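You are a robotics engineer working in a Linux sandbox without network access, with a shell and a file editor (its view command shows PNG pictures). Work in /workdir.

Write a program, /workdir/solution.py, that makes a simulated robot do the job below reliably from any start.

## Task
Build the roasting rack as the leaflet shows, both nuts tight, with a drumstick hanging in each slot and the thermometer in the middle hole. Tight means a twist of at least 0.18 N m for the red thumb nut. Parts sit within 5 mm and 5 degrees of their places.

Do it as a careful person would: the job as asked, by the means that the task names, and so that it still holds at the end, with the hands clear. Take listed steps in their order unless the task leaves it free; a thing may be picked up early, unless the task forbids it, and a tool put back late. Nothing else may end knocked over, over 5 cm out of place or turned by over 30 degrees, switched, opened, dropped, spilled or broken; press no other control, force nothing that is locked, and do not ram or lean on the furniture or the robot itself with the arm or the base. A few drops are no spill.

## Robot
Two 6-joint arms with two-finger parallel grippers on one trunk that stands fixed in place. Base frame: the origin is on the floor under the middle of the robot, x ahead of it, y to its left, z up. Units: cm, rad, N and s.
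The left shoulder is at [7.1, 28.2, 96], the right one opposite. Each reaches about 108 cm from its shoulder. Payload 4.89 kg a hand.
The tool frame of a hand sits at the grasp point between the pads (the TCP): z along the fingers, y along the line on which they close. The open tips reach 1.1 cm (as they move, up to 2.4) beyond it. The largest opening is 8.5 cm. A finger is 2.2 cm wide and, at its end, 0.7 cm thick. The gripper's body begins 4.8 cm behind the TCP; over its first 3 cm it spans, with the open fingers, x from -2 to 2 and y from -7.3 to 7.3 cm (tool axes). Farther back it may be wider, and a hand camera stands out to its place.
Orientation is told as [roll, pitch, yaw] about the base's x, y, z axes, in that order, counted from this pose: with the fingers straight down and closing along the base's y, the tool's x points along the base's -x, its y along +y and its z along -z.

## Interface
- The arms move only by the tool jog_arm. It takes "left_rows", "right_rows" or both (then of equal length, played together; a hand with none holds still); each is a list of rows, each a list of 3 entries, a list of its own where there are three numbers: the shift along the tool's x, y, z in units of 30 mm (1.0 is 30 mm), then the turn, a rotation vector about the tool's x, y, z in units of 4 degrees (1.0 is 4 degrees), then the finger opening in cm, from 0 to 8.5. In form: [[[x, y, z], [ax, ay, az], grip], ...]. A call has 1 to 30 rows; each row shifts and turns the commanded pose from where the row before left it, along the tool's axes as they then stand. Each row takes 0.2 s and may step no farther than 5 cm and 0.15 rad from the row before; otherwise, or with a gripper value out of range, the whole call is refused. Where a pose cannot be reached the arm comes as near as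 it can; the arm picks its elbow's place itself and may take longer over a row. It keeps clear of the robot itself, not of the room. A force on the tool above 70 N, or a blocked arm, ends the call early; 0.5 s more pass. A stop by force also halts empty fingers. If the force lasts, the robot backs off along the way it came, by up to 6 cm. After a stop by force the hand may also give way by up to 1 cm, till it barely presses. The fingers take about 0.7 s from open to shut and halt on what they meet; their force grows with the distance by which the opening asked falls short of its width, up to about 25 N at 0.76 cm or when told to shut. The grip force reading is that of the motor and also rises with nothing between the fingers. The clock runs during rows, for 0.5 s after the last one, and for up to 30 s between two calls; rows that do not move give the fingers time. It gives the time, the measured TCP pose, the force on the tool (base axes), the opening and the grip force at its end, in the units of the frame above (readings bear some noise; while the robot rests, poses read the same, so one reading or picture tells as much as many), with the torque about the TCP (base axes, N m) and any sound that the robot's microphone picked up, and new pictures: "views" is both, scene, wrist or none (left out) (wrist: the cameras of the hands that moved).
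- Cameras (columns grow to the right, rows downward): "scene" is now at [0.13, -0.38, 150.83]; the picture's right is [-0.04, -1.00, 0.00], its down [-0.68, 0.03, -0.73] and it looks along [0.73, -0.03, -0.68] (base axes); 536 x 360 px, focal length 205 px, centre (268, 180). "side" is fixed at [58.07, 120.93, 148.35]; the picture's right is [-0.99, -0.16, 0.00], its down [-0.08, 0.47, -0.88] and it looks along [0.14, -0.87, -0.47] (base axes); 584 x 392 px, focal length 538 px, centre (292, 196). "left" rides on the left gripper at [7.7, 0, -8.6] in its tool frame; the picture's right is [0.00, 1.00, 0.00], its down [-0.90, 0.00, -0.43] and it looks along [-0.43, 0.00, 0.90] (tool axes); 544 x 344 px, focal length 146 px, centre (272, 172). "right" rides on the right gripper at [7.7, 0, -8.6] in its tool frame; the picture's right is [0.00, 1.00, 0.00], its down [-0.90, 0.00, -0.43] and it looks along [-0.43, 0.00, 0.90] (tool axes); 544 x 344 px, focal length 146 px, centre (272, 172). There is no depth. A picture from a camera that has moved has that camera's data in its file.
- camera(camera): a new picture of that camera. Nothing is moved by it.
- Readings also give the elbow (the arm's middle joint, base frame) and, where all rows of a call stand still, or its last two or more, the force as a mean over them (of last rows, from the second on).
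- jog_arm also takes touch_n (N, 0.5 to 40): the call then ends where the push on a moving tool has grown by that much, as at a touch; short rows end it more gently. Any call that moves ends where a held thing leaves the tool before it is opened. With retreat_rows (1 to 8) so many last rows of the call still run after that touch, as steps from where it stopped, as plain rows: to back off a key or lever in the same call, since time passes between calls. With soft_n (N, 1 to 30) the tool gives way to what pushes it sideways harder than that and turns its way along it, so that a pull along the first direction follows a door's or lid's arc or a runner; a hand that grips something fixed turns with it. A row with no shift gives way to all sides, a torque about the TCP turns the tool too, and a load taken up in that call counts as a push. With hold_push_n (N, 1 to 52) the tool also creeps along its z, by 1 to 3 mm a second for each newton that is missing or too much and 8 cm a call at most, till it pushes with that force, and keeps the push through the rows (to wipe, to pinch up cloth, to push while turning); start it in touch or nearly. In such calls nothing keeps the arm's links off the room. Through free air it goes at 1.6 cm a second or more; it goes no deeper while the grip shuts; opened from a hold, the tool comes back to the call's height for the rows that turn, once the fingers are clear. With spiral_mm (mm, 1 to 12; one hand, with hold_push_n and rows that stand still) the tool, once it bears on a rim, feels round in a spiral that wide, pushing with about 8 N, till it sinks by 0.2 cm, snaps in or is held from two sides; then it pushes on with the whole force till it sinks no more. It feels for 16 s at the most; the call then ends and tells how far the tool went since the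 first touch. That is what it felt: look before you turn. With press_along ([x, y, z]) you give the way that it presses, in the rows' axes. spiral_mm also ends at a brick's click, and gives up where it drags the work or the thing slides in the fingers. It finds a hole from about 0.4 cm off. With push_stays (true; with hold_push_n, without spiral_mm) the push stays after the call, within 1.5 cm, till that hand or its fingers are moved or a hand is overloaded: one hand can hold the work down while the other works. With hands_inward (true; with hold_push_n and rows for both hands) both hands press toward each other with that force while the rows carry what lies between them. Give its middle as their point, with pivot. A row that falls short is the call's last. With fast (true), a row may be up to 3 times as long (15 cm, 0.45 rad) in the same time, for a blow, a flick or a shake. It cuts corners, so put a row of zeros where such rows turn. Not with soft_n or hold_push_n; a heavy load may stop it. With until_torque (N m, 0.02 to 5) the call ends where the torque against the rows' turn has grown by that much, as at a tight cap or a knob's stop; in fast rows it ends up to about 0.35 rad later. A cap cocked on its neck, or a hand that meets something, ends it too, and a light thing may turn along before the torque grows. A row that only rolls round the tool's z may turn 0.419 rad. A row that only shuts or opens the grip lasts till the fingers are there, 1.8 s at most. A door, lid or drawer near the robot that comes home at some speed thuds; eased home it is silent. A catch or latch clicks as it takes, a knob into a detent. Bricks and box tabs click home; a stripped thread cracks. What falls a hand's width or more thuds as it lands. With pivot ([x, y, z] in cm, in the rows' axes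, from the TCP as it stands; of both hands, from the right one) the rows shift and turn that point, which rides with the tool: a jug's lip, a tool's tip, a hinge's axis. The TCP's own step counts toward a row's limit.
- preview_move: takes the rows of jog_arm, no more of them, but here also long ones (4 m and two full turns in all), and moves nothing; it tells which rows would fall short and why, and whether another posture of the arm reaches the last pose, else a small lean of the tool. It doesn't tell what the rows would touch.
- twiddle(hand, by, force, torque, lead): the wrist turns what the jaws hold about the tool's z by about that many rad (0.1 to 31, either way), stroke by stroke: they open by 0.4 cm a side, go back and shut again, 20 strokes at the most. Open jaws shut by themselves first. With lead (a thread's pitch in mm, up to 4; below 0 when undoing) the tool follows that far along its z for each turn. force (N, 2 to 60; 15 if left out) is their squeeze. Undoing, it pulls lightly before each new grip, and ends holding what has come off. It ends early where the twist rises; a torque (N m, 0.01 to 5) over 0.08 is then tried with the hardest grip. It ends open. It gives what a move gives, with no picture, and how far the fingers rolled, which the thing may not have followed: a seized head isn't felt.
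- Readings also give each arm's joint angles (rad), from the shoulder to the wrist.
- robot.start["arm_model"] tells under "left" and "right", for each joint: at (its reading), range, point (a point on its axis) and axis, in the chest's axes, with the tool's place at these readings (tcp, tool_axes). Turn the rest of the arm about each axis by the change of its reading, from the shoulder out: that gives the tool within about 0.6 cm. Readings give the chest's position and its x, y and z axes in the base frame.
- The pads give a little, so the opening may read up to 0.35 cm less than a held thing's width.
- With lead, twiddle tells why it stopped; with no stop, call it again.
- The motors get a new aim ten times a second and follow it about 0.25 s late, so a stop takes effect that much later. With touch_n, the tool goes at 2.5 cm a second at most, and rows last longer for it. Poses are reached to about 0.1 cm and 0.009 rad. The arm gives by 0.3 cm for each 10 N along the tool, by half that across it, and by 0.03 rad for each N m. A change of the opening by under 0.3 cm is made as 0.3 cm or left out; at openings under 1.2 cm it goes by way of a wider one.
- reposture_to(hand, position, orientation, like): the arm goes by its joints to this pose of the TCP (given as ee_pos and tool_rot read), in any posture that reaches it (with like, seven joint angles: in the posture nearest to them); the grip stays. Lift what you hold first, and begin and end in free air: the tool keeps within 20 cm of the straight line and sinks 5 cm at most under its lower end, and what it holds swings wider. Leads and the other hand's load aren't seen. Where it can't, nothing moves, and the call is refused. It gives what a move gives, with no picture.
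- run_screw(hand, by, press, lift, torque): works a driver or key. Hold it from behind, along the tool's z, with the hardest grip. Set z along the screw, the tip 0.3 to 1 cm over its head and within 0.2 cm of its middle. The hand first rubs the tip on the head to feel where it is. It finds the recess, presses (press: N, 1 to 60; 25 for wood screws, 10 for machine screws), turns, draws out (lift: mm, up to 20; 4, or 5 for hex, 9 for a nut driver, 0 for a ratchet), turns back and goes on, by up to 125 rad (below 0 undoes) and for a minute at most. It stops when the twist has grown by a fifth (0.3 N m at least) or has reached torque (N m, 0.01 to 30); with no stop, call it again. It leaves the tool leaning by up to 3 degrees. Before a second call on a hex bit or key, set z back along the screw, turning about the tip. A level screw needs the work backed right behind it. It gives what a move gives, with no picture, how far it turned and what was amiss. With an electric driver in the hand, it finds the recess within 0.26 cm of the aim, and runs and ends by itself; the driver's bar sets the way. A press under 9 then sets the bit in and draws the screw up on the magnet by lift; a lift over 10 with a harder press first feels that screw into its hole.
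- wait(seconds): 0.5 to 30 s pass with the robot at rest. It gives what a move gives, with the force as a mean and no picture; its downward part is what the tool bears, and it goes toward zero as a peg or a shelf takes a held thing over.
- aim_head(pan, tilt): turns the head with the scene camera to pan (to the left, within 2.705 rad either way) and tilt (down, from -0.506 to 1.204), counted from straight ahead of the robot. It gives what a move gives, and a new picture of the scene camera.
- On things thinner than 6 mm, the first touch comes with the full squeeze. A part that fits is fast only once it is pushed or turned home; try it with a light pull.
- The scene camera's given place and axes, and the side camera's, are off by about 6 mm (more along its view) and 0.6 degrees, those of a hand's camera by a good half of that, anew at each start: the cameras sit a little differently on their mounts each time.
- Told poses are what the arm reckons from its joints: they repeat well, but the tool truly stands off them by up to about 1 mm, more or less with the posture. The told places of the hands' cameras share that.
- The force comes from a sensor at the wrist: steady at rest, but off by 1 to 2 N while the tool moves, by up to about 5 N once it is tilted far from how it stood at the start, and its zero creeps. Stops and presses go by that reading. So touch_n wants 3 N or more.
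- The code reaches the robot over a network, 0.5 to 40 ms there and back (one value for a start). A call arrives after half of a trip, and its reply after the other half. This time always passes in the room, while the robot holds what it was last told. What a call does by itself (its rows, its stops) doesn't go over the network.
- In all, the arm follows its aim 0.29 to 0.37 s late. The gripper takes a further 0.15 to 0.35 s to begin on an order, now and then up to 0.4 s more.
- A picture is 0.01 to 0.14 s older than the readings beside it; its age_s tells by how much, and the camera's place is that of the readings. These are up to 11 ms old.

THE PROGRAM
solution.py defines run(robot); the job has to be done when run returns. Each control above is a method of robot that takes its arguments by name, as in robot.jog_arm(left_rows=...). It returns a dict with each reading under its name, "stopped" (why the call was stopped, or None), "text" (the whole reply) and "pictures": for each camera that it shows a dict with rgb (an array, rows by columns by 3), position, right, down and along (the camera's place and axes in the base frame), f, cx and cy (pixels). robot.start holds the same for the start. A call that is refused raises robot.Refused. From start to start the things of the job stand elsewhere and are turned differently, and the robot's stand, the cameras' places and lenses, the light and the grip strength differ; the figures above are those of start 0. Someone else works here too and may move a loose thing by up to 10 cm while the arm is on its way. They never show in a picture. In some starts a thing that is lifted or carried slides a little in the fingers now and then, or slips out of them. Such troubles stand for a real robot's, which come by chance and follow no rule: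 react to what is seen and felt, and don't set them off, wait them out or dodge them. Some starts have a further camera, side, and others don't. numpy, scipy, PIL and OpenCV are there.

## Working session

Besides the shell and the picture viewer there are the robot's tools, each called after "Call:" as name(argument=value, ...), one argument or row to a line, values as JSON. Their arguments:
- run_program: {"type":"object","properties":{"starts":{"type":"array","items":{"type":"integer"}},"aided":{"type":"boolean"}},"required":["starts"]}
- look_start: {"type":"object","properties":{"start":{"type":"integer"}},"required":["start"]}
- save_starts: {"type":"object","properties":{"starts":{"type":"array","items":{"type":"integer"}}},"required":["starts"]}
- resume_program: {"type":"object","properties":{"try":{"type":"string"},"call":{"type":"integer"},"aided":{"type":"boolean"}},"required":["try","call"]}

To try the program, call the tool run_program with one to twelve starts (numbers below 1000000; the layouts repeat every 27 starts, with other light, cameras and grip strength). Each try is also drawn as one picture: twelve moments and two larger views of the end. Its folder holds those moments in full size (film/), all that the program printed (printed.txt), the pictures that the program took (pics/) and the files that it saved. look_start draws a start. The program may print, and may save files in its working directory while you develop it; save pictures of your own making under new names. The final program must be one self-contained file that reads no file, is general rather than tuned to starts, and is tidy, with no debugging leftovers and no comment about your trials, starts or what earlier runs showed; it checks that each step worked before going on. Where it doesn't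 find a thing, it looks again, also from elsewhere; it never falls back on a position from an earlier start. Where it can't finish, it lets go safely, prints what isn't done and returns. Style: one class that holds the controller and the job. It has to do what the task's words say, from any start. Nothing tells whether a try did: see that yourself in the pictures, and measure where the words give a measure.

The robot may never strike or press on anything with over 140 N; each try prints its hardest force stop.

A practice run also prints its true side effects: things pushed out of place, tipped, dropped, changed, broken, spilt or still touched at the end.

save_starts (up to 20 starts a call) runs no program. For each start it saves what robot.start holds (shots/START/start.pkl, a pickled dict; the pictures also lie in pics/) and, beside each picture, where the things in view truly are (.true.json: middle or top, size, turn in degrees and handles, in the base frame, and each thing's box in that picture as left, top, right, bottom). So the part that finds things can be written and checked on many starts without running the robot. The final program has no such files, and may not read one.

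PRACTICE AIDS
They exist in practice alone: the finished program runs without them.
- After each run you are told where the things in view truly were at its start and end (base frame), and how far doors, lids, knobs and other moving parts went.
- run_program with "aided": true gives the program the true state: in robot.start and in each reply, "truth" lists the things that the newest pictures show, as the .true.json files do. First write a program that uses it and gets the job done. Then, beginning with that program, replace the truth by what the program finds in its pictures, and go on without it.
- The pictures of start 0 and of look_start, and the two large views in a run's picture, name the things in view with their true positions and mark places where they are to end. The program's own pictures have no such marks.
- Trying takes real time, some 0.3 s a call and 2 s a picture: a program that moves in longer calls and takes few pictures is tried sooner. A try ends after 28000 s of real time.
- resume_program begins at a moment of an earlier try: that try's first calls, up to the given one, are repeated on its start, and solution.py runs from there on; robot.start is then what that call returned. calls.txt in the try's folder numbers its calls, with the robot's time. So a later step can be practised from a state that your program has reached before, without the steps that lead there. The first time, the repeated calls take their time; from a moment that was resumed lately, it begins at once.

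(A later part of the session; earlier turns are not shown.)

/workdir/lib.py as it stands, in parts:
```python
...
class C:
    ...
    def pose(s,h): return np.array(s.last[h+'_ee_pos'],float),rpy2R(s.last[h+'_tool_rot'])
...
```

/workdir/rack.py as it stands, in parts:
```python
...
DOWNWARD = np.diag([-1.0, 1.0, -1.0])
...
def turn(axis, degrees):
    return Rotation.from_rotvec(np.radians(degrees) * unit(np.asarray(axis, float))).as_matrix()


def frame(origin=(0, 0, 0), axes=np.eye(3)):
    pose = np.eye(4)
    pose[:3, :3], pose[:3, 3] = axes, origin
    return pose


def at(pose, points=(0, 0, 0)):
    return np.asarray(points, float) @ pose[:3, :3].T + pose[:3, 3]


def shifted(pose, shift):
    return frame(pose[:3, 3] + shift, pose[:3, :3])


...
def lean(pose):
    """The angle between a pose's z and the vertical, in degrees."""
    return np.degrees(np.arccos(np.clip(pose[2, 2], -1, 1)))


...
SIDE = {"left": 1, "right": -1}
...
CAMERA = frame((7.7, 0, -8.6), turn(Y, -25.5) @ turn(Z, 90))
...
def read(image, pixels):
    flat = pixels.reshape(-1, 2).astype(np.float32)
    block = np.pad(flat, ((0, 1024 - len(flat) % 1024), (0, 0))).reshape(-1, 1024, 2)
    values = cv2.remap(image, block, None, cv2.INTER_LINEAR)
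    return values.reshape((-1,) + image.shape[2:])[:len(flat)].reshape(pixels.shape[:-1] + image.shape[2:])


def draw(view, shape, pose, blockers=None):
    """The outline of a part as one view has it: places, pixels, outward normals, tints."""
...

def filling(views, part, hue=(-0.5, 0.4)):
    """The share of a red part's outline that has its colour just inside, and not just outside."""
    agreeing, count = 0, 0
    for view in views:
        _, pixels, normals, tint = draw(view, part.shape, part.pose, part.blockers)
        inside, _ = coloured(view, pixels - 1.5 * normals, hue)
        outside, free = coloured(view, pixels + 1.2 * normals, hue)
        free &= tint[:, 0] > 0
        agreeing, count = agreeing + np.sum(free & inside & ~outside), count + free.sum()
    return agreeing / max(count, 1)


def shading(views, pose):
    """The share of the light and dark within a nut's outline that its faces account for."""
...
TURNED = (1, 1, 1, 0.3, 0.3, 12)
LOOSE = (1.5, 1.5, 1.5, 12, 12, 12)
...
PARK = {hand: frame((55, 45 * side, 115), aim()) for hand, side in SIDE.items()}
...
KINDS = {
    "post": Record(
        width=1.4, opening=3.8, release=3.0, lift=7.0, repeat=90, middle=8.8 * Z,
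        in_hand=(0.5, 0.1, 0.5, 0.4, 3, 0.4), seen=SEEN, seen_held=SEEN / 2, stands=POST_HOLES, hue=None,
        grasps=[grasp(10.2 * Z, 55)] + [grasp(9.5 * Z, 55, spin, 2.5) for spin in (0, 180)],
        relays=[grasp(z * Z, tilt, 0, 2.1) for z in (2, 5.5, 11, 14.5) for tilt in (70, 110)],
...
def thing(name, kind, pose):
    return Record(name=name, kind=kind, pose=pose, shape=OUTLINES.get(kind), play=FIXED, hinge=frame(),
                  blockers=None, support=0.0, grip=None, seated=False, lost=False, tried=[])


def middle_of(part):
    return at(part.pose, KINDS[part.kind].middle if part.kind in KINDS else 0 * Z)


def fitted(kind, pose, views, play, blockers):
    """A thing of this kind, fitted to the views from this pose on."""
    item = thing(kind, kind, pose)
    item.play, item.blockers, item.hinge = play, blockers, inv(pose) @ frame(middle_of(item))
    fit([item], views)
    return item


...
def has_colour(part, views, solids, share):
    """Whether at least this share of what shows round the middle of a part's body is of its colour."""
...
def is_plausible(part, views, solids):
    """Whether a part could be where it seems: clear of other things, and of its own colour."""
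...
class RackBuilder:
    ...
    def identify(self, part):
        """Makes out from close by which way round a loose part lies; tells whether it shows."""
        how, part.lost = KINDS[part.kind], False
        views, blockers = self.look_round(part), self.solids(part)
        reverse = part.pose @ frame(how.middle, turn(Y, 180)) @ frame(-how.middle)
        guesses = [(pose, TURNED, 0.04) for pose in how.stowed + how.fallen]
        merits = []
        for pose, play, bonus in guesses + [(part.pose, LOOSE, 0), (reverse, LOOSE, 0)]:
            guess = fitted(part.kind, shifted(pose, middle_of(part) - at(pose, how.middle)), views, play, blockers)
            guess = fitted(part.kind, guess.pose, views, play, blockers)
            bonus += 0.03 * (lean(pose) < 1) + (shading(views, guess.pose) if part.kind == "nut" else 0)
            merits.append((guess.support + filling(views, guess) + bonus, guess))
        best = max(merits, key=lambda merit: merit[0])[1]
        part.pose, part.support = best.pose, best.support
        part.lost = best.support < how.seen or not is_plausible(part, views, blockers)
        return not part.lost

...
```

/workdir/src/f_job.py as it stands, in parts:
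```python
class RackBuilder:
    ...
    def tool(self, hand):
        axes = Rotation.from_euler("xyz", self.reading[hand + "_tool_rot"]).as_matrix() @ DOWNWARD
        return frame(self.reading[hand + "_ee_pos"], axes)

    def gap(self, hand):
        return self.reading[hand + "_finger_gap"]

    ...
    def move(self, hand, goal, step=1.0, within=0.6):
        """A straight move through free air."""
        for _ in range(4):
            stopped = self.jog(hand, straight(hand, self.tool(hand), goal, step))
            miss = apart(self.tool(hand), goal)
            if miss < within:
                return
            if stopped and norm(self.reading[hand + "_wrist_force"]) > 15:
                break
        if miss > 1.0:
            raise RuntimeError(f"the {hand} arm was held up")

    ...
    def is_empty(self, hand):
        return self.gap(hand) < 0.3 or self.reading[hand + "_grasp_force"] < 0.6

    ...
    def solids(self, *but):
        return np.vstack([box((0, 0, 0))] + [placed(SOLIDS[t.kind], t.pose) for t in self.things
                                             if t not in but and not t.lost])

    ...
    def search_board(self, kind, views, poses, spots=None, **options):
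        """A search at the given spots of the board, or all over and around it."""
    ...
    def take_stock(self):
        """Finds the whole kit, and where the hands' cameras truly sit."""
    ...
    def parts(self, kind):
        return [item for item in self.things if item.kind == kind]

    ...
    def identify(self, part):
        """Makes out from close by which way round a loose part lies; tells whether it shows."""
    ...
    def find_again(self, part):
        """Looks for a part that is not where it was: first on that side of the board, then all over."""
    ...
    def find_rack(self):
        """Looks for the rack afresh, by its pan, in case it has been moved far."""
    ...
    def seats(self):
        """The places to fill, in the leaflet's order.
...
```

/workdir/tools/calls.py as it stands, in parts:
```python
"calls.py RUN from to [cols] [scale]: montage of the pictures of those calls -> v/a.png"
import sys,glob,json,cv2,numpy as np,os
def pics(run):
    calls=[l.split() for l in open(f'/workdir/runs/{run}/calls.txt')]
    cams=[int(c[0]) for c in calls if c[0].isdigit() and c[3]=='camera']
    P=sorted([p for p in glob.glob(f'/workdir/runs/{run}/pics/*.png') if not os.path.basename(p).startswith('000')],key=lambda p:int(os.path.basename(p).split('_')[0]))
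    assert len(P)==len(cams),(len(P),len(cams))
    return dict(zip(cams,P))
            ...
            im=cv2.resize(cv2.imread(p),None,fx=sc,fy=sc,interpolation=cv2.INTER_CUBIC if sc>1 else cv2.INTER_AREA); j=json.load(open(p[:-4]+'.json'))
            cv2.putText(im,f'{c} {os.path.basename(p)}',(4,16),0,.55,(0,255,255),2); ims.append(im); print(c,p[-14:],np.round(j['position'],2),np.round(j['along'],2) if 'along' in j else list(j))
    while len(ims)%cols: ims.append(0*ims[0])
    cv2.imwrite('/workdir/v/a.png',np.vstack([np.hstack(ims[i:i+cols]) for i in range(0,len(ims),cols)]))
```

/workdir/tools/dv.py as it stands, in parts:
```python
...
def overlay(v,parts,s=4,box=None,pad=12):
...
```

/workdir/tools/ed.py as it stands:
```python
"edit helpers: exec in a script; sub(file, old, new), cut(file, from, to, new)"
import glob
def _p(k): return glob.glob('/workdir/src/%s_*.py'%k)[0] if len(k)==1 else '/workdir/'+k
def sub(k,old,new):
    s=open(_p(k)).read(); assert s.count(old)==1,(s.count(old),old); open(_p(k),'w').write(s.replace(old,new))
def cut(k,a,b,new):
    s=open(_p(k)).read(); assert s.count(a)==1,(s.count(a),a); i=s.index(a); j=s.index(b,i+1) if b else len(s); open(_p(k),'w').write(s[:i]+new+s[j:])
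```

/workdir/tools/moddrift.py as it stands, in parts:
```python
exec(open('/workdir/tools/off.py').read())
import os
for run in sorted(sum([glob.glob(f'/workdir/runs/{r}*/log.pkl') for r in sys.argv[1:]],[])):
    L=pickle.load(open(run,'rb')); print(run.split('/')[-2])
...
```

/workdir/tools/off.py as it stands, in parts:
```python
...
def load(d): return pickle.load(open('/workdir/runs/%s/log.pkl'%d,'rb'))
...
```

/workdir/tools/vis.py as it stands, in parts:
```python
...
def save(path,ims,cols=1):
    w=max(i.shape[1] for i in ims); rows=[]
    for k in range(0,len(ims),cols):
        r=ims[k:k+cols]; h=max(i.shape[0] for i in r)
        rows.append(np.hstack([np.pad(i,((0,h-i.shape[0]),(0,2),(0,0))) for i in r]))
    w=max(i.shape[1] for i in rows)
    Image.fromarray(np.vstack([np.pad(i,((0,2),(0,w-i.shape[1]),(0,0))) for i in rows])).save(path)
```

```bash
cd /workdir; awk 'NR>=440 && NR<=522' runs/041_start202/calls.txt | awk '{printf "%s:%s:%s ", $1,$2,substr($4,1,3)}' | fold -w 220; echo; awk 'NR>=272 && NR<=306' runs/041_start203/calls.txt | awk '{printf "%s:%s:%s ", $1,$2,substr($4,1,3)}' | fold -w 220; python - <<'EOF'
import sys; sys.path.insert(0,'/workdir/tools')
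from calls import *
ims=[]
for run,cs in (('041_start202',(446,458,461,464,490,494,504,516,519,591,595,599)),('041_start203',(277,301,330,333))):
    P=pics(run)
    for c in cs:
        im=cv2.imread(P[c])[20:320,92:452].copy(); cv2.putText(im,f'{run[-3:]} {c}',(4,16),0,.55,(0,255,255),2); ims.append(im)
cv2.imwrite('/workdir/v/a.png',np.vstack([np.hstack(ims[i:i+4]) for i in range(0,len(ims),4)]))
EOF
```

```text
440:1055.3:jog 441:1057.0:jog 442:1058.0:wai 443:1058.1:cam 444:1059.0:jog 445:1060.1:wai 446:1060.1:cam 447:1061.1:jog 448:1063.2:jog 449:1064.5:jog 450:1065.5:wai 451:1066.8:jog 452:1067.9:wai 453:1069.5:jog 454:1070.5
:wai 455:1071.5:wai 456:1073.0:jog 457:1074.0:wai 458:1074.0:cam 459:1075.1:jog 460:1076.2:wai 461:1076.2:cam 462:1079.2:jog 463:1080.2:wai 464:1080.2:cam 465:1082.2:jog 466:1083.2:wai 467:1083.3:cam 468:1085.1:jog 469:1
086.1:wai 470:1086.1:cam 471:1087.9:jog 472:1088.9:wai 473:1089.0:cam 474:1092.6:jog 475:1093.6:wai 476:1093.6:cam 477:1097.2:jog 478:1098.2:wai 479:1098.3:cam 480:1101.8:jog 481:1102.9:wai 482:1102.9:cam 483:1105.7:jog 
484:1106.7:wai 485:1106.8:cam 486:1112.0:jog 487:1145.3:jog 488:1149.5:jog 489:1150.5:wai 490:1150.6:cam 491:1155.8:jog 492:1157.5:jog 493:1158.5:wai 494:1158.6:cam 495:1164.2:jog 496:1165.3:jog 497:1166.3:wai 498:1166.4
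:cam 499:1177.6:jog 500:1178.7:wai 501:1178.7:cam 502:1179.7:jog 503:1180.7:wai 504:1180.8:cam 505:1181.7:jog 506:1183.8:jog 507:1185.1:jog 508:1186.2:wai 509:1187.8:jog 510:1188.8:wai 511:1190.4:jog 512:1191.4:wai 513:1
192.4:wai 514:1193.8:jog 515:1194.9:wai 516:1194.9:cam 517:1196.0:jog 518:1197.1:wai 519:1197.1:cam 520:1200.4:jog 521:1201.4:wai 522:1201.4:cam 
272:786.2:jog 273:787.2:wai 274:787.2:cam 275:788.3:jog 276:789.3:wai 277:789.3:cam 278:790.1:jog 279:792.0:jog 280:793.2:jog 281:794.2:wai 282:795.6:jog 283:796.6:wai 284:798.0:jog 285:799.0:wai 286:800.0:wai 287:801.5:
jog 288:802.5:wai 289:803.9:jog 290:804.9:wai 291:806.3:jog 292:807.3:wai 293:808.5:jog 294:809.6:wai 295:810.6:jog 296:811.6:wai 297:813.0:jog 298:814.0:wai 299:816.0:jog 300:817.0:wai 301:817.0:cam 302:822.3:jog 303:82
3.3:wai 304:823.3:cam 305:825.0:jog 306:826.0:wai 
```

View /workdir/v/a.png

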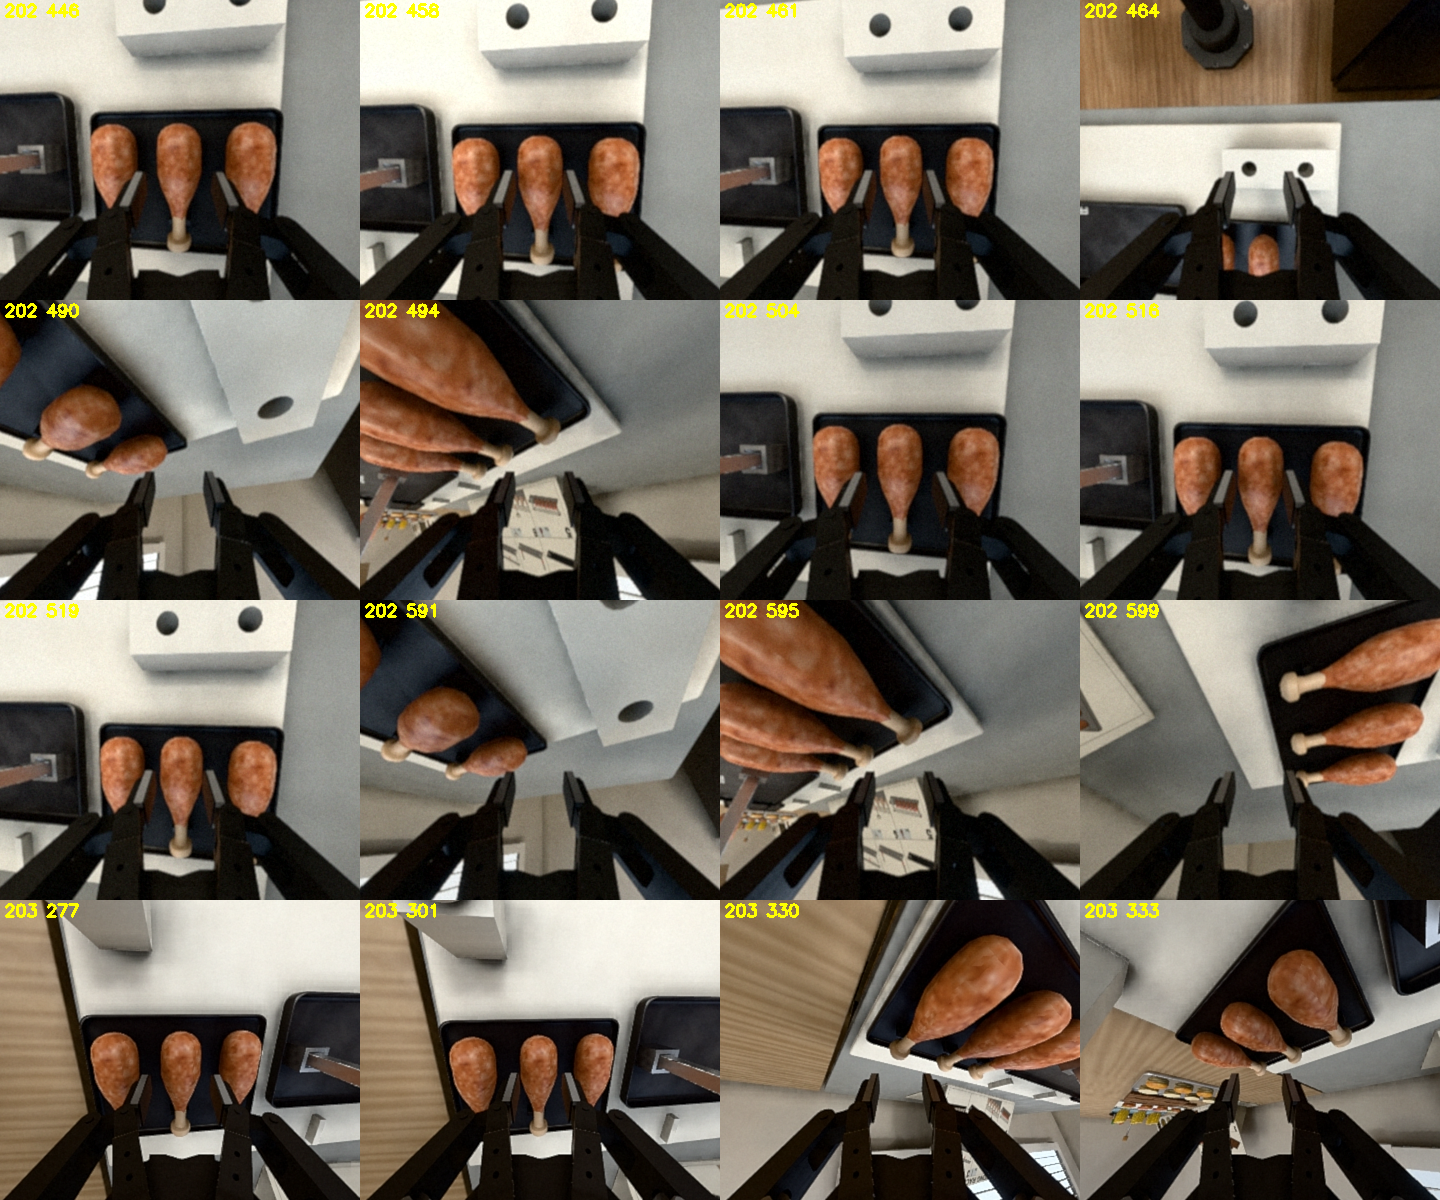

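```bash
cd /workdir; cat > tools/replay.py <<'EOF'
"exec; Replay(run): serves the recorded pictures of a final-build run. .stock() replays take_stock, .views(calls)"
exec(open('/workdir/tools/off.py').read())
sys.path.insert(0,'/workdir/tools')
import json
from calls import pics
class Replay(RackBuilder):
    def __init__(s,run):
        r={'time':0}
        for h in SIDE: r.update({h+'_ee_pos':at(PARK[h]),h+'_tool_rot':[0,0,0],h+'_finger_gap':8.5,h+'_grasp_force':0,h+'_wrist_force':[0,0,0]})
        super().__init__(Record(start=r,Refused=KeyError,camera=s.serve)); s.P=pics(run); s.next=0
    def call(s,*a,**k): pass
    def put(s,h,T): s.reading[h+'_ee_pos']=at(T); s.reading[h+'_tool_rot']=Rotation.from_matrix(T[:3,:3]@DOWNWARD).as_euler('xyz')
    def move(s,h,T,*a,**k): s.put(h,T)
    go=move
    def watch(s,*a): pass
    def serve(s,camera):
        s.at=min(c for c in s.P if c>=s.next); s.next=s.at+1; p=s.P[s.at]; j=json.load(open(p[:-4]+'.json')); assert camera in p,(camera,s.at,p)
        j['rgb']=s.raw=cv2.imread(p)[:,:,::-1].copy()
        if camera in SIDE: s.put(camera,frame(j['position'],Rotation.from_matrix(np.column_stack([j[k] for k in('right','down','along')])).as_matrix())@inv(CAMERA))
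        return {'pictures':{camera:j}}
    def look(s,c): v=super().look(c); v.raw=s.raw; v.call=s.at; return v
    def views(s,a,b,gap=None):
        V=[]
        for c,p in s.P.items():
            if a<=c<=b:
                h=p.split('_')[-1][:-4]; s.next=c
                if gap is not None: s.reading[h+'_finger_gap']=gap
                V.append(s.look(h))
        return V
    def stock(s):
        import os; f='/tmp/stock_%s.pkl'%list(s.P.values())[0].split('/')[-3]
        if not os.path.exists(f):
            s.take_stock(); pickle.dump((s.mount,[dict(name=t.name,kind=t.kind,pose=t.pose,seated=t.seated) for t in s.things]),open(f,'wb'))
        s.mount,T=pickle.load(open(f,'rb')); s.things=[]
        for t in T: s.things.append(thing(t['name'],t['kind'],t['pose'])); s.things[-1].seated=t['seated']
        s.pan,s.board=s.parts('pan')[0],s.parts('board')[0]
        for h in SIDE: s.put(h,PARK[h])
    def build_till(s,name,order=lambda p:p.pose[1,3]):
        for seat in s.seats():
            if name in seat.name: return seat
            p=min([p for p in s.parts(seat.kind) if not p.seated],key=order); p.pose=seat.final(); p.seated=True
EOF
cat > /tmp/t.py <<'EOF'
exec(open('/workdir/tools/replay.py').read())
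s=Replay('041_start202'); s.stock()
for t in s.things: print(t.name,middle_of(t),lean(t.pose).round(1),t.pose[:3,2])
s.build_till('slot 4')
d=[p for p in s.parts('drumstick') if abs(p.pose[1,3]-34.4)<1][0]; d.lost=True; how=KINDS['drumstick']
for a,b in((464,485),(522,543),(569,587)):
    V=s.views(a,b,4.1); print(a,len(V),[(middle_of(x),round(x.support,2),x.pose[:3,2]) for x in s.search_board('drumstick',V,how.stowed,how.stands)])
EOF
time python /tmp/t.py
```

```text
board [83.02  1.11 75.37] 0.0 [ 0. -0.  1.]
stands [83.02  1.11 75.37] 0.0 [ 0. -0.  1.]
pan [84.21  1.04 78.97] 0.0 [ 0. -0.  1.]
left socket [84.25 19.66 78.97] 0.0 [ 0. -0.  1.]
right socket [ 84.17 -17.58  78.97] 0.0 [ 0. -0.  1.]
tray 1 [ 86.84 -32.37  75.37] 0.0 [ 0. -0.  1.]
tray 2 [87.02 34.54 75.37] 0.0 [ 0. -0.  1.]
rail [97.24  1.04 77.17] 0.1 [ 0. -0.  1.]
post 1 [70.49 32.65 84.58] 0.3 [ 0.   -0.01  1.  ]
post 2 [70.51 39.61 84.57] 0.1 [-0. -0.  1.]
thermometer [ 70.38 -37.52  83.47] 0.3 [-0. -0.  1.]
drumstick 1 [ 85.44 -25.77  77.85] 90.1 [ 1. -0. -0.]
drumstick 2 [ 85.44 -32.35  77.85] 90.2 [ 1. -0. -0.]
drumstick 3 [ 85.42 -38.95  77.86] 90.2 [ 1. -0. -0.]
drumstick 4 [85.58 41.12 77.9 ] 89.7 [ 1. -0.  0.]
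drumstick 5 [85.6  34.53 77.91] 89.8 [ 1.   -0.01  0.  ]
drumstick 6 [85.6  27.93 77.92] 89.8 [ 1.   -0.01  0.  ]
nut 1 [ 73.14 -16.69  76.12] 0.1 [-0. -0.  1.]
nut 2 [68.04 -3.41 76.12] 0.1 [-0. -0.  1.]
464 8 [(array([85.39, 34.43, 77.91]), np.float64(0.45), array([1.  , 0.02, 0.  ]))]
522 8 [(array([85.4 , 34.21, 77.91]), np.float64(0.45), array([1.  , 0.02, 0.  ]))]
569 7 [(array([85.4 , 34.18, 77.91]), np.float64(0.45), array([1.  , 0.02, 0.  ]))]
real	0m40.041s
user	0m39.559s
sys	0m0.489s
```

```bash
cd /workdir; cat > /tmp/t.py <<'EOF'
exec(open('/workdir/tools/replay.py').read())
s=Replay('041_start202'); s.stock()
s.build_till('slot 4')
print([(c,p[-12:]) for c,p in s.P.items() if 630<c<720])
d=[p for p in s.parts('drumstick') if abs(p.pose[1,3]-34.4)<1][0]; d.lost=True; how=KINDS['drumstick']; P0=d.pose.copy(); ims=[]
for a,b in((490,498),(591,599),(603,611),(637,645)):
    V=s.views(a,b,4.1); s.look_round=lambda p:V; d.pose=shifted(P0,(-.2,-.3,0))
    r=s.identify(d); print(a,len(V),r,middle_of(d),d.pose[:3,2],round(d.support,2),is_plausible(d,V,s.solids(d)),has_colour(d,V,s.solids(d),.4))
    d.blockers=s.solids(d); ims+=[overlay(v,[d],330) for v in V]
save('/workdir/v/a.png',ims,3)
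EOF
time python /tmp/t.py
```

```text
[(632, '82_right.png'), (637, '688_left.png'), (641, '692_left.png'), (645, '696_left.png'), (648, '699_left.png'), (651, '702_left.png'), (666, '718_left.png'), (668, '20_right.png'), (671, '723_left.png'), (673, '25_right.png'), (677, '729_left.png'), (679, '31_right.png'), (692, '744_left.png'), (694, '46_right.png'), (698, '750_left.png'), (701, '753_left.png'), (716, '769_left.png'), (718, '71_right.png')]
490 3 True [85.29 34.39 77.87] [1.   0.02 0.01] 0.38 True True
591 3 True [85.33 34.18 77.94] [1.   0.03 0.  ] 0.36 True True
603 3 True [85.34 34.19 77.92] [1.   0.03 0.  ] 0.37 True True
637 3 True [85.34 34.18 77.94] [1.   0.03 0.  ] 0.37 True True
real	0m14.446s
user	0m14.586s
sys	0m0.052s
```

View /workdir/v/a.png

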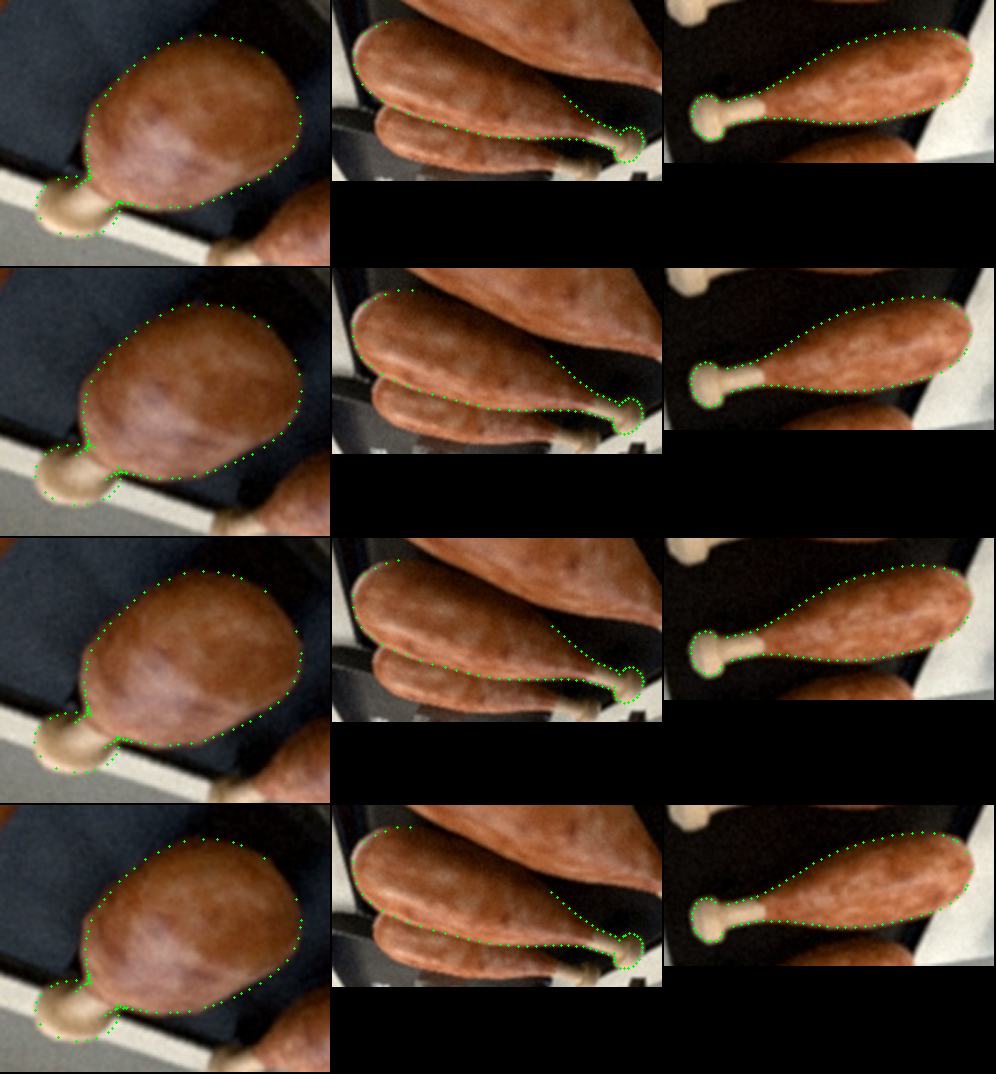

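```bash
cd /workdir; cat > /tmp/t.py <<'EOF'
exec(open('/workdir/tools/replay.py').read())
s=Replay('041_start202'); s.stock()
s.build_till('slot 4')
d=[p for p in s.parts('drumstick') if abs(p.pose[1,3]-34.4)<1][0]; d.lost=True; how=KINDS['drumstick']; P0=d.pose.copy(); ims=[]
s.reading['left_finger_gap']=s.opening['left']=4.1; s.reading['right_finger_gap']=s.opening['right']=2
idf=s.identify
def identify(p):
    b=p.pose.copy(); r=idf(p); print('identify',s.at,at(b,how.middle),b[:3,2],'->',r,middle_of(p),p.pose[:3,2],round(p.support,2)); return r
s.identify=identify
for start in (467,569):
    s.next=start; s.find_again(d); print('found at',s.at)
s.next=525; b=s.pan.pose.copy(); s.find_rack(); print(s.at,rv(s.pan.pose)-rv(b))
EOF
time python /tmp/t.py;  awk 'NR>=585 && NR<=650' runs/041_start202/calls.txt | awk '{printf "%s:%s:%s ", $1,$2,substr($4,1,3)}' | fold -w 220
```

```text
identify 498 [85.32 34.41 78.07] [1.   0.02 0.01] -> True [85.3  34.38 77.88] [1.   0.02 0.01] 0.38
found at 498
identify 599 [85.32 34.17 78.11] [1.   0.02 0.01] -> False [85.51 34.11 78.11] [ 1.    0.06 -0.08] 0.24
identify 611 [85.33 34.17 78.1 ] [1.   0.02 0.  ] -> False [85.53 34.1  78.1 ] [ 1.    0.06 -0.07] 0.23
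identify 645 [85.32 34.17 78.11] [1.   0.02 0.01] -> False [85.55 34.12 78.09] [ 0.99  0.08 -0.09] 0.23
identify 666 [85.3  34.17 78.14] [1.   0.02 0.01] -> True [85.34 34.29 78.77] [ 0.99  0.01 -0.11] 0.5
found at 666
565 [0. 0. 0. 0. 0. 0.]
585:1297.9:jog 586:1298.9:wai 587:1299.0:cam 588:1304.2:jog 589:1337.4:jog 590:1338.5:wai 591:1338.5:cam 592:1343.9:jog 593:1345.6:jog 594:1346.6:wai 595:1346.6:cam 596:1352.3:jog 597:1353.4:jog 598:1354.4:wai 599:1354.5
:cam 600:1362.2:jog 601:1364.1:jog 602:1365.1:wai 603:1365.2:cam 604:1370.4:jog 605:1372.2:jog 606:1373.2:wai 607:1373.2:cam 608:1378.9:jog 609:1380.0:jog 610:1381.0:wai 611:1381.1:cam 612:1388.0:jog 613:1389.0:wai 614:1
389.0:cam 615:1390.8:jog 616:1391.8:wai 617:1391.9:cam 618:1393.8:jog 619:1394.8:wai 620:1394.8:cam 621:1398.4:jog 622:1399.5:wai 623:1399.5:cam 624:1403.1:jog 625:1404.1:wai 626:1404.1:cam 627:1407.7:jog 628:1408.8:wai 
629:1408.8:cam 630:1411.5:jog 631:1412.6:wai 632:1412.6:cam 633:1418.0:jog 634:1449.7:jog 635:1451.7:jog 636:1452.7:wai 637:1452.7:cam 638:1457.9:jog 639:1459.6:jog 640:1460.7:wai 641:1460.7:cam 642:1466.3:jog 643:1467.4
:jog 644:1468.5:wai 645:1468.5:cam 646:1479.0:jog 647:1480.1:wai 648:1480.1:cam 649:1481.1:jog 650:1482.1:wai 
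real	2m41.613s
user	2m41.680s
sys	0m0.055s
```

```bash
cd /workdir; cat > /tmp/t.py <<'EOF'
exec(open('/workdir/tools/replay.py').read())
s=Replay('041_start202'); s.stock()
s.build_till('slot 4')
d=[p for p in s.parts('drumstick') if abs(p.pose[1,3]-34.4)<1][0]; how=KINDS['drumstick']; P0=d.pose.copy(); ims=[]
views=s.views(591,599,4.1); part=d; blockers=s.solids(d)
d.pose=frame((85.32,34.17,78.11),turn(Z,1.1)@turn(Y,89.4))@frame(1.5*Z)
reverse = part.pose @ frame(how.middle, turn(Y, 180)) @ frame(-how.middle)
guesses = [(pose, TURNED, 0.04) for pose in how.stowed + how.fallen]; R=[]
for pose, play, bonus in guesses + [(part.pose, LOOSE, 0), (reverse, LOOSE, 0)]:
    g = fitted(part.kind, shifted(pose, middle_of(part) - at(pose, how.middle)), views, play, blockers)
    g = fitted(part.kind, g.pose, views, play, blockers)
    R.append((g.support+filling(views,g)+bonus,g.support,filling(views,g),filling(views,g,how.hue),pose[:3,2],middle_of(g),g.pose[:3,2],g))
R.sort(key=lambda r:-r[0])
for r in R[:7]: print('%.2f sup %.2f fill %.2f %.2f'%r[:4],*r[4:7])
for r in R[:3]: ims+=[overlay(v,[r[-1]],330) for v in views]
save('/workdir/v/a.png',ims,3)
EOF
python /tmp/t.py; ls dev tools; cat tools/idset.py | head -40
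```

```text
0.60 sup 0.24 fill 0.32 0.22 [ 0.99  0.   -0.12] [85.5  34.1  78.12] [ 1.    0.05 -0.07]
0.59 sup 0.36 fill 0.19 0.21 [1. 0. 0.] [85.33 34.18 77.94] [1.   0.03 0.  ]
0.54 sup 0.36 fill 0.18 0.21 [1.   0.02 0.01] [85.33 34.18 77.94] [1.   0.03 0.  ]
0.50 sup 0.23 fill 0.23 0.21 [ 0.96  0.26 -0.12] [85.6  34.18 77.97] [ 0.98  0.14 -0.12]
0.36 sup 0.13 fill 0.19 0.16 [ 0.96 -0.26 -0.12] [85.4  34.18 77.88] [ 0.98 -0.16 -0.11]
0.32 sup 0.09 fill 0.19 0.15 [ 0.86  0.5  -0.12] [85.53 34.51 77.88] [ 0.89  0.45 -0.12]
0.28 sup 0.09 fill 0.15 0.14 [-0.86  0.5  -0.12] [85.41 34.22 77.92] [-0.86  0.49 -0.12]
dev:
collect.py
prec.py

tools:
build.py
calls.py
d.sh
devtail.py
drift.py
dv.py
ed.py
griptest.py
griptest2.py
heads.py
idset.py
logv.py
moddrift.py
mont.py
mv.py
off.py
prof.py
refit.py
replay.py
resume.py
shift.py
sim.py
simall.sh
simcase.py
simfall.py
slotroom.py
st.py
state.py
stress.py
summ.py
survey.py
sv.py
vis.py
"collects all identify() cases into dev/idset.pkl"
exec(open('/workdir/tools/off.py').read())
import os
out=[]
for f in sorted(glob.glob('/workdir/runs/0[3-9]*/log.pkl')):
    d=f.split('/')[-2]; L=load(d)
    board=[t for t in L['things'] if t['kind']=='board']
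    for k,e in enumerate(L['log']):
        if e.get('identify'):
            out.append(dict(run=d,k=k,views=[L['views'][i] for i in e['views']],before=e['before'][0],after=e['after'][0],board=board[0]['pose'] if board else None))
pickle.dump(out,open('/workdir/dev/idset.pkl','wb')); print(len(out))
keep=[c for i,c in enumerate(out) if not (c['run'] in('033_start136','033_start145') and c['after']['kind']=='drumstick' and c['k']>110)]
pickle.dump(keep,open('/workdir/dev/idset.pkl','wb')); print(len(keep))
```

View /workdir/v/a.png

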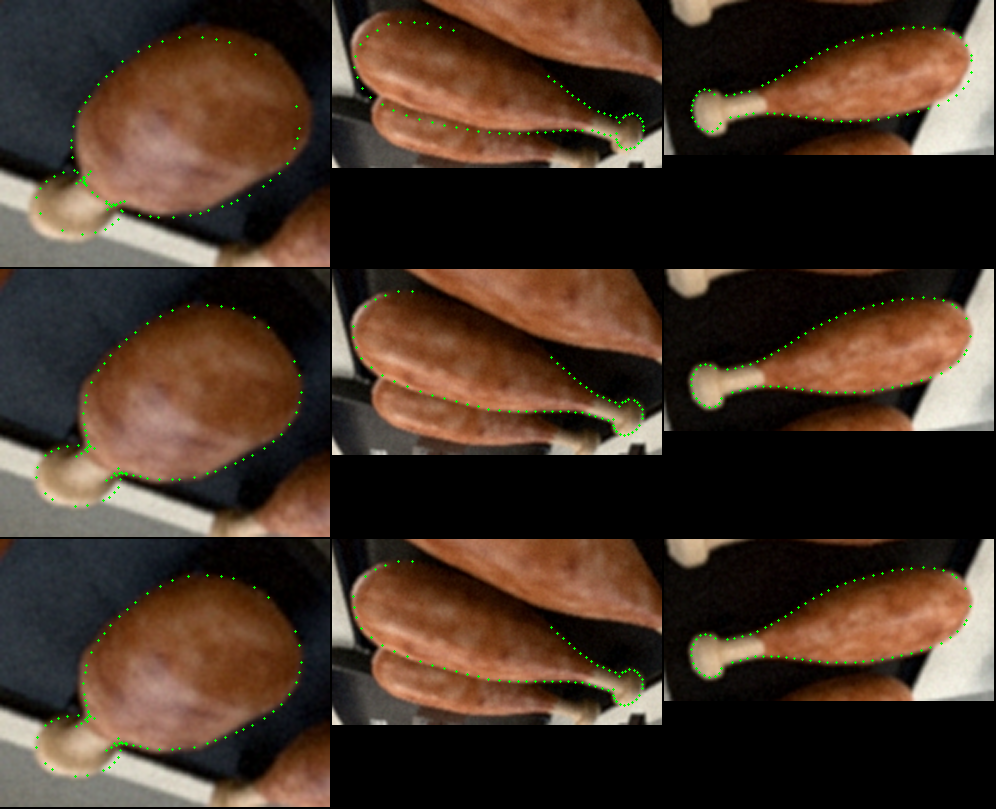

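```bash
cd /workdir; python - <<'EOF'
exec(open('/workdir/tools/ed.py').read())
sub('f','''            bonus += 0.03 * (lean(pose) < 1) + (shading(views, guess.pose) if part.kind == "nut" else 0)
            merits.append((guess.support + filling(views, guess) + bonus, guess))
''','''            if part.kind == "nut":
                bonus += filling(views, guess) + shading(views, guess.pose)
            merits.append((guess.support + 0.03 * (lean(pose) < 1) + bonus, guess))
''')
sub('d','''def filling(views, part, hue=(-0.5, 0.4)):
    """The share of a red part's outline that has its colour just inside, and not just outside."""''','''def filling(views, nut, hue=(-0.5, 0.4)):
    """The share of a nut's outline that has its red just inside, and not just outside."""''')
sub('d','''        _, pixels, normals, tint = draw(view, part.shape, part.pose, part.blockers)
        inside''','''        _, pixels, normals, tint = draw(view, nut.shape, nut.pose, nut.blockers)
        inside''')
EOF
cat > tools/grips.py <<'EOF'
"grips.py RUN..: for each drumstick take in final-build runs: hand, y, slope of jaws, tilt, calls till the next picture"
import sys,glob,json,numpy as np
sys.path.insert(0,'/workdir'); sys.path.insert(0,'/workdir/tools')
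from rack import *
from calls import pics
for d in sorted(sum([glob.glob(f'/workdir/runs/{r}*') for r in sys.argv[1:]],[])):
    run=d.split('/')[-1]; P=pics(run); C={int(l.split()[0]):l.split()[3][0] for l in open(d+'/calls.txt') if l.split()[0].isdigit()}; K=list(P); out=[]
    for c,n in zip(K,K[1:]):
        p=P[c]
        if 'scene' in p: continue
        j=json.load(open(p[:-4]+'.json')); T=frame(j['position'],np.column_stack([j[k] for k in('right','down','along')]))@inv(CAMERA)
        seq=''.join(C[i] for i in range(c+1,n))
        if T[2,3]<83 and seq.startswith('jjjwjw') and c>250 and T[0,3]>80: out.append('%s y%.0f s%.0f t%.0f %s'%('R' if 'right' in p else 'L',T[1,3],np.degrees(T[2,1]),np.degrees(np.arctan2(T[0,2],-T[2,2])),seq[2:].replace('jw','.').replace('j','')))
    print(run[-3:],' | '.join(out))
EOF
python tools/grips.py 041
```

```text
200 R y-38 s6 t-21 ....... | R y-43 s-12 t-15 .... | R y-32 s12 t-14 .... | L y30 s-6 t-20 .... | L y35 s12 t-20 .... | L y24 s-12 t-14 ....
201 R y-28 s6 t-21 .... | R y-33 s-12 t-15 .... | R y-22 s12 t-14 .... | L y39 s6 t-14 ...w....... | L y45 s12 t-20 .... | L y34 s-12 t-14 ....
202 R y-33 s6 t-20 .... | R y-38 s-12 t-15 .... | R y-27 s12 t-14 .... | L y35 s-6 t-20 ...w. | L y35 s-6 t-20 ...w. | L y35 s-6 t-20 .... | L y40 s12 t-14 .... | L y29 s-12 t-14 ....
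203 R y-28 s6 t-8 ...w....... | R y-33 s-6 t-9 .... | R y-28 s12 t-8 ....... | R y-21 s12 t-8 .... | L y39 s6 t-8 ...ww. | L y45 s12 t-8 .... | L y34 s-12 t-8 ....
204 R y-28 s6 t-20 .... | R y-33 s-12 t-15 .... | R y-22 s11 t-15 .... | L y39 s6 t-14 ....... | L y45 s12 t-20 .... | L y34 s-12 t-14 ....
205 R y-38 s6 t-8 .... | R y-43 s-12 t-8 .... | R y-32 s12 t-8 .... | L y30 s-6 t-8 .... | L y35 s12 t-8 .... | L y24 s-12 t-8 ....
206 R y-28 s6 t-20 ....... | R y-33 s-12 t-15 ....... | R y-22 s12 t-15 ....... | L y39 s6 t-20 .... | L y45 s12 t-20 .... | L y34 s-12 t-21 ....
207 R y-33 s6 t-20 .... | R y-38 s-12 t-15 .... | R y-27 s12 t-14 .... | L y35 s-6 t-20 .... | L y40 s12 t-20 .... | L y29 s-12 t-14 ....
```

```bash
cd /workdir; for r in runs/040_*; do echo $r; grep -A9 "take .* drumstick" $r/dev.txt | grep "jaws 4.0\|jaws 3.9" | sed 's/.*jaws//' | tr '\n' ';'; echo; done; cat tools/griptest.py; grep -h "" runs/039_start113/printed.txt | head -30
```

```text
runs/040_start115
 4.03 gap 4.13/3.3; 4.03 gap 4.13/6.1; 4.03 gap 4.13/0.9; 3.97 gap 4.06/5.9; 4.03 gap 4.17/3.7; 4.03 gap 4.17/3.9; 4.03 gap 4.17/3.9;
runs/040_start145
 4.03 gap 4.11/3.4; 4.03 gap 4.15/4.6; 4.03 gap 4.15/5.4; 4.03 gap 4.11/3.9; 4.03 gap 4.15/4.7; 4.03 gap 4.15/4.6;
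runs/040_start179
 4.03 gap 4.17/2.9; 4.03 gap 4.21/3.5; 4.03 gap 4.21/3.7; 4.03 gap 4.17/2.9; 4.03 gap 4.21/3.2; 4.03 gap 4.21/4.1;
runs/040_start181
 4.03 gap 4.12/3.8; 4.03 gap 4.12/6.3; 4.03 gap 4.16/5.8; 4.03 gap 4.12/3.5; 4.03 gap 4.16/3.9; 4.03 gap 4.16/5.8;
runs/040_start185
 4.03 gap 4.1/3.1; 4.03 gap 4.18/4.5; 4.03 gap 4.18/3.6; 4.03 gap 4.1/2.9; 4.03 gap 4.18/4.2; 4.03 gap 4.21/3.8;
runs/040_start186
 4.03 gap 4.15/3.6; 4.03 gap 4.2/4.6; 4.03 gap 4.2/3.4; 4.03 gap 4.15/3.2; 4.03 gap 4.2/4.9; 4.03 gap 4.2/4.0;
runs/040_start187
 4.03 gap 4.16/2.3; 3.97 gap 4.12/4.1; 4.03 gap 4.2/3.3; 4.03 gap 4.16/5.3; 4.03 gap 4.16/2.5; 3.98 gap 4.12/4.8; 4.03 gap 4.16/5.4; 4.03 gap 4.2/3.8;
runs/040_start188
 4.03 gap 4.16/2.5; 3.98 gap 4.16/4.1; 4.03 gap 4.2/4.1; 4.03 gap 4.2/3.6; 4.03 gap 4.16/2.0; 3.97 gap 4.16/4.2; 4.03 gap 4.2/2.0; 3.97 gap 4.2/4.4; 4.03 gap 4.2/3.3;
def dev_main(job):
    job.take_stock()
    D=sorted(job.parts('drumstick'),key=lambda d:d.pose[1,3])
    class Done(Exception): pass
    def close_on(hand,part):
        def row(o):
            s=job.call('jog_arm',**{hand+'_rows':[[[0,0,0],[0,0,0],o]]}); return s
        out=[]; o=4.01
        for k in range(12):
            row(o+.7); row(o+.32); s=row(o); job.call('wait',seconds=.5); g,f=job.gap(hand),job.reading[hand+'_grasp_force']
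            out.append('%d/%.0f%s'%(round(g*100)-400,f,'L' if s else ''))
            if k==0: o=g-.15
        print(hand[0],'lean %.0f o %.2f'%(np.degrees(job.tool(hand)[2,1]),o),' '.join(out))
        job.set_jaws(hand,5.0); job.move(hand,backed(job.tool(hand),6)); raise Done
    job.close_on=close_on
    for k,spin in ((1,0),(0,None),(2,None),(4,6),(5,0),(3,12)):
        part=D[k]; hand='right' if k<3 else 'left'; how=KINDS['drumstick']
        tools=[p@how.grasps[0] for p in variants('drumstick',[part.pose])]
        tools=[t for t in tools if t[2,2]<-.8]
        room=job.room(hand,np.array(tools),how.opening,part,other_arm=False)
        if spin is None: tool=job.easiest(hand,part,[part.pose],how.grasps[0],how.opening,how.lift*Z,6.5).tool
        else: tool=tools[int(np.argmin([abs(abs(np.degrees(t[2,1]))-spin)-r for t,r in zip(tools,room)]))]
        try: job.take(hand,part,inv(part.pose)@tool); print(k,'not taken')
        except Done: pass
        except RuntimeError as e: print(k,e)
        job.park(hand)
1 the right arm has no clear way
0 the right arm has no clear way
2 the right arm has no clear way
4 the left arm has no clear way
5 the left arm has no clear way
3 the left arm has no clear way
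real 171 s, robot 146 s, views 23
```

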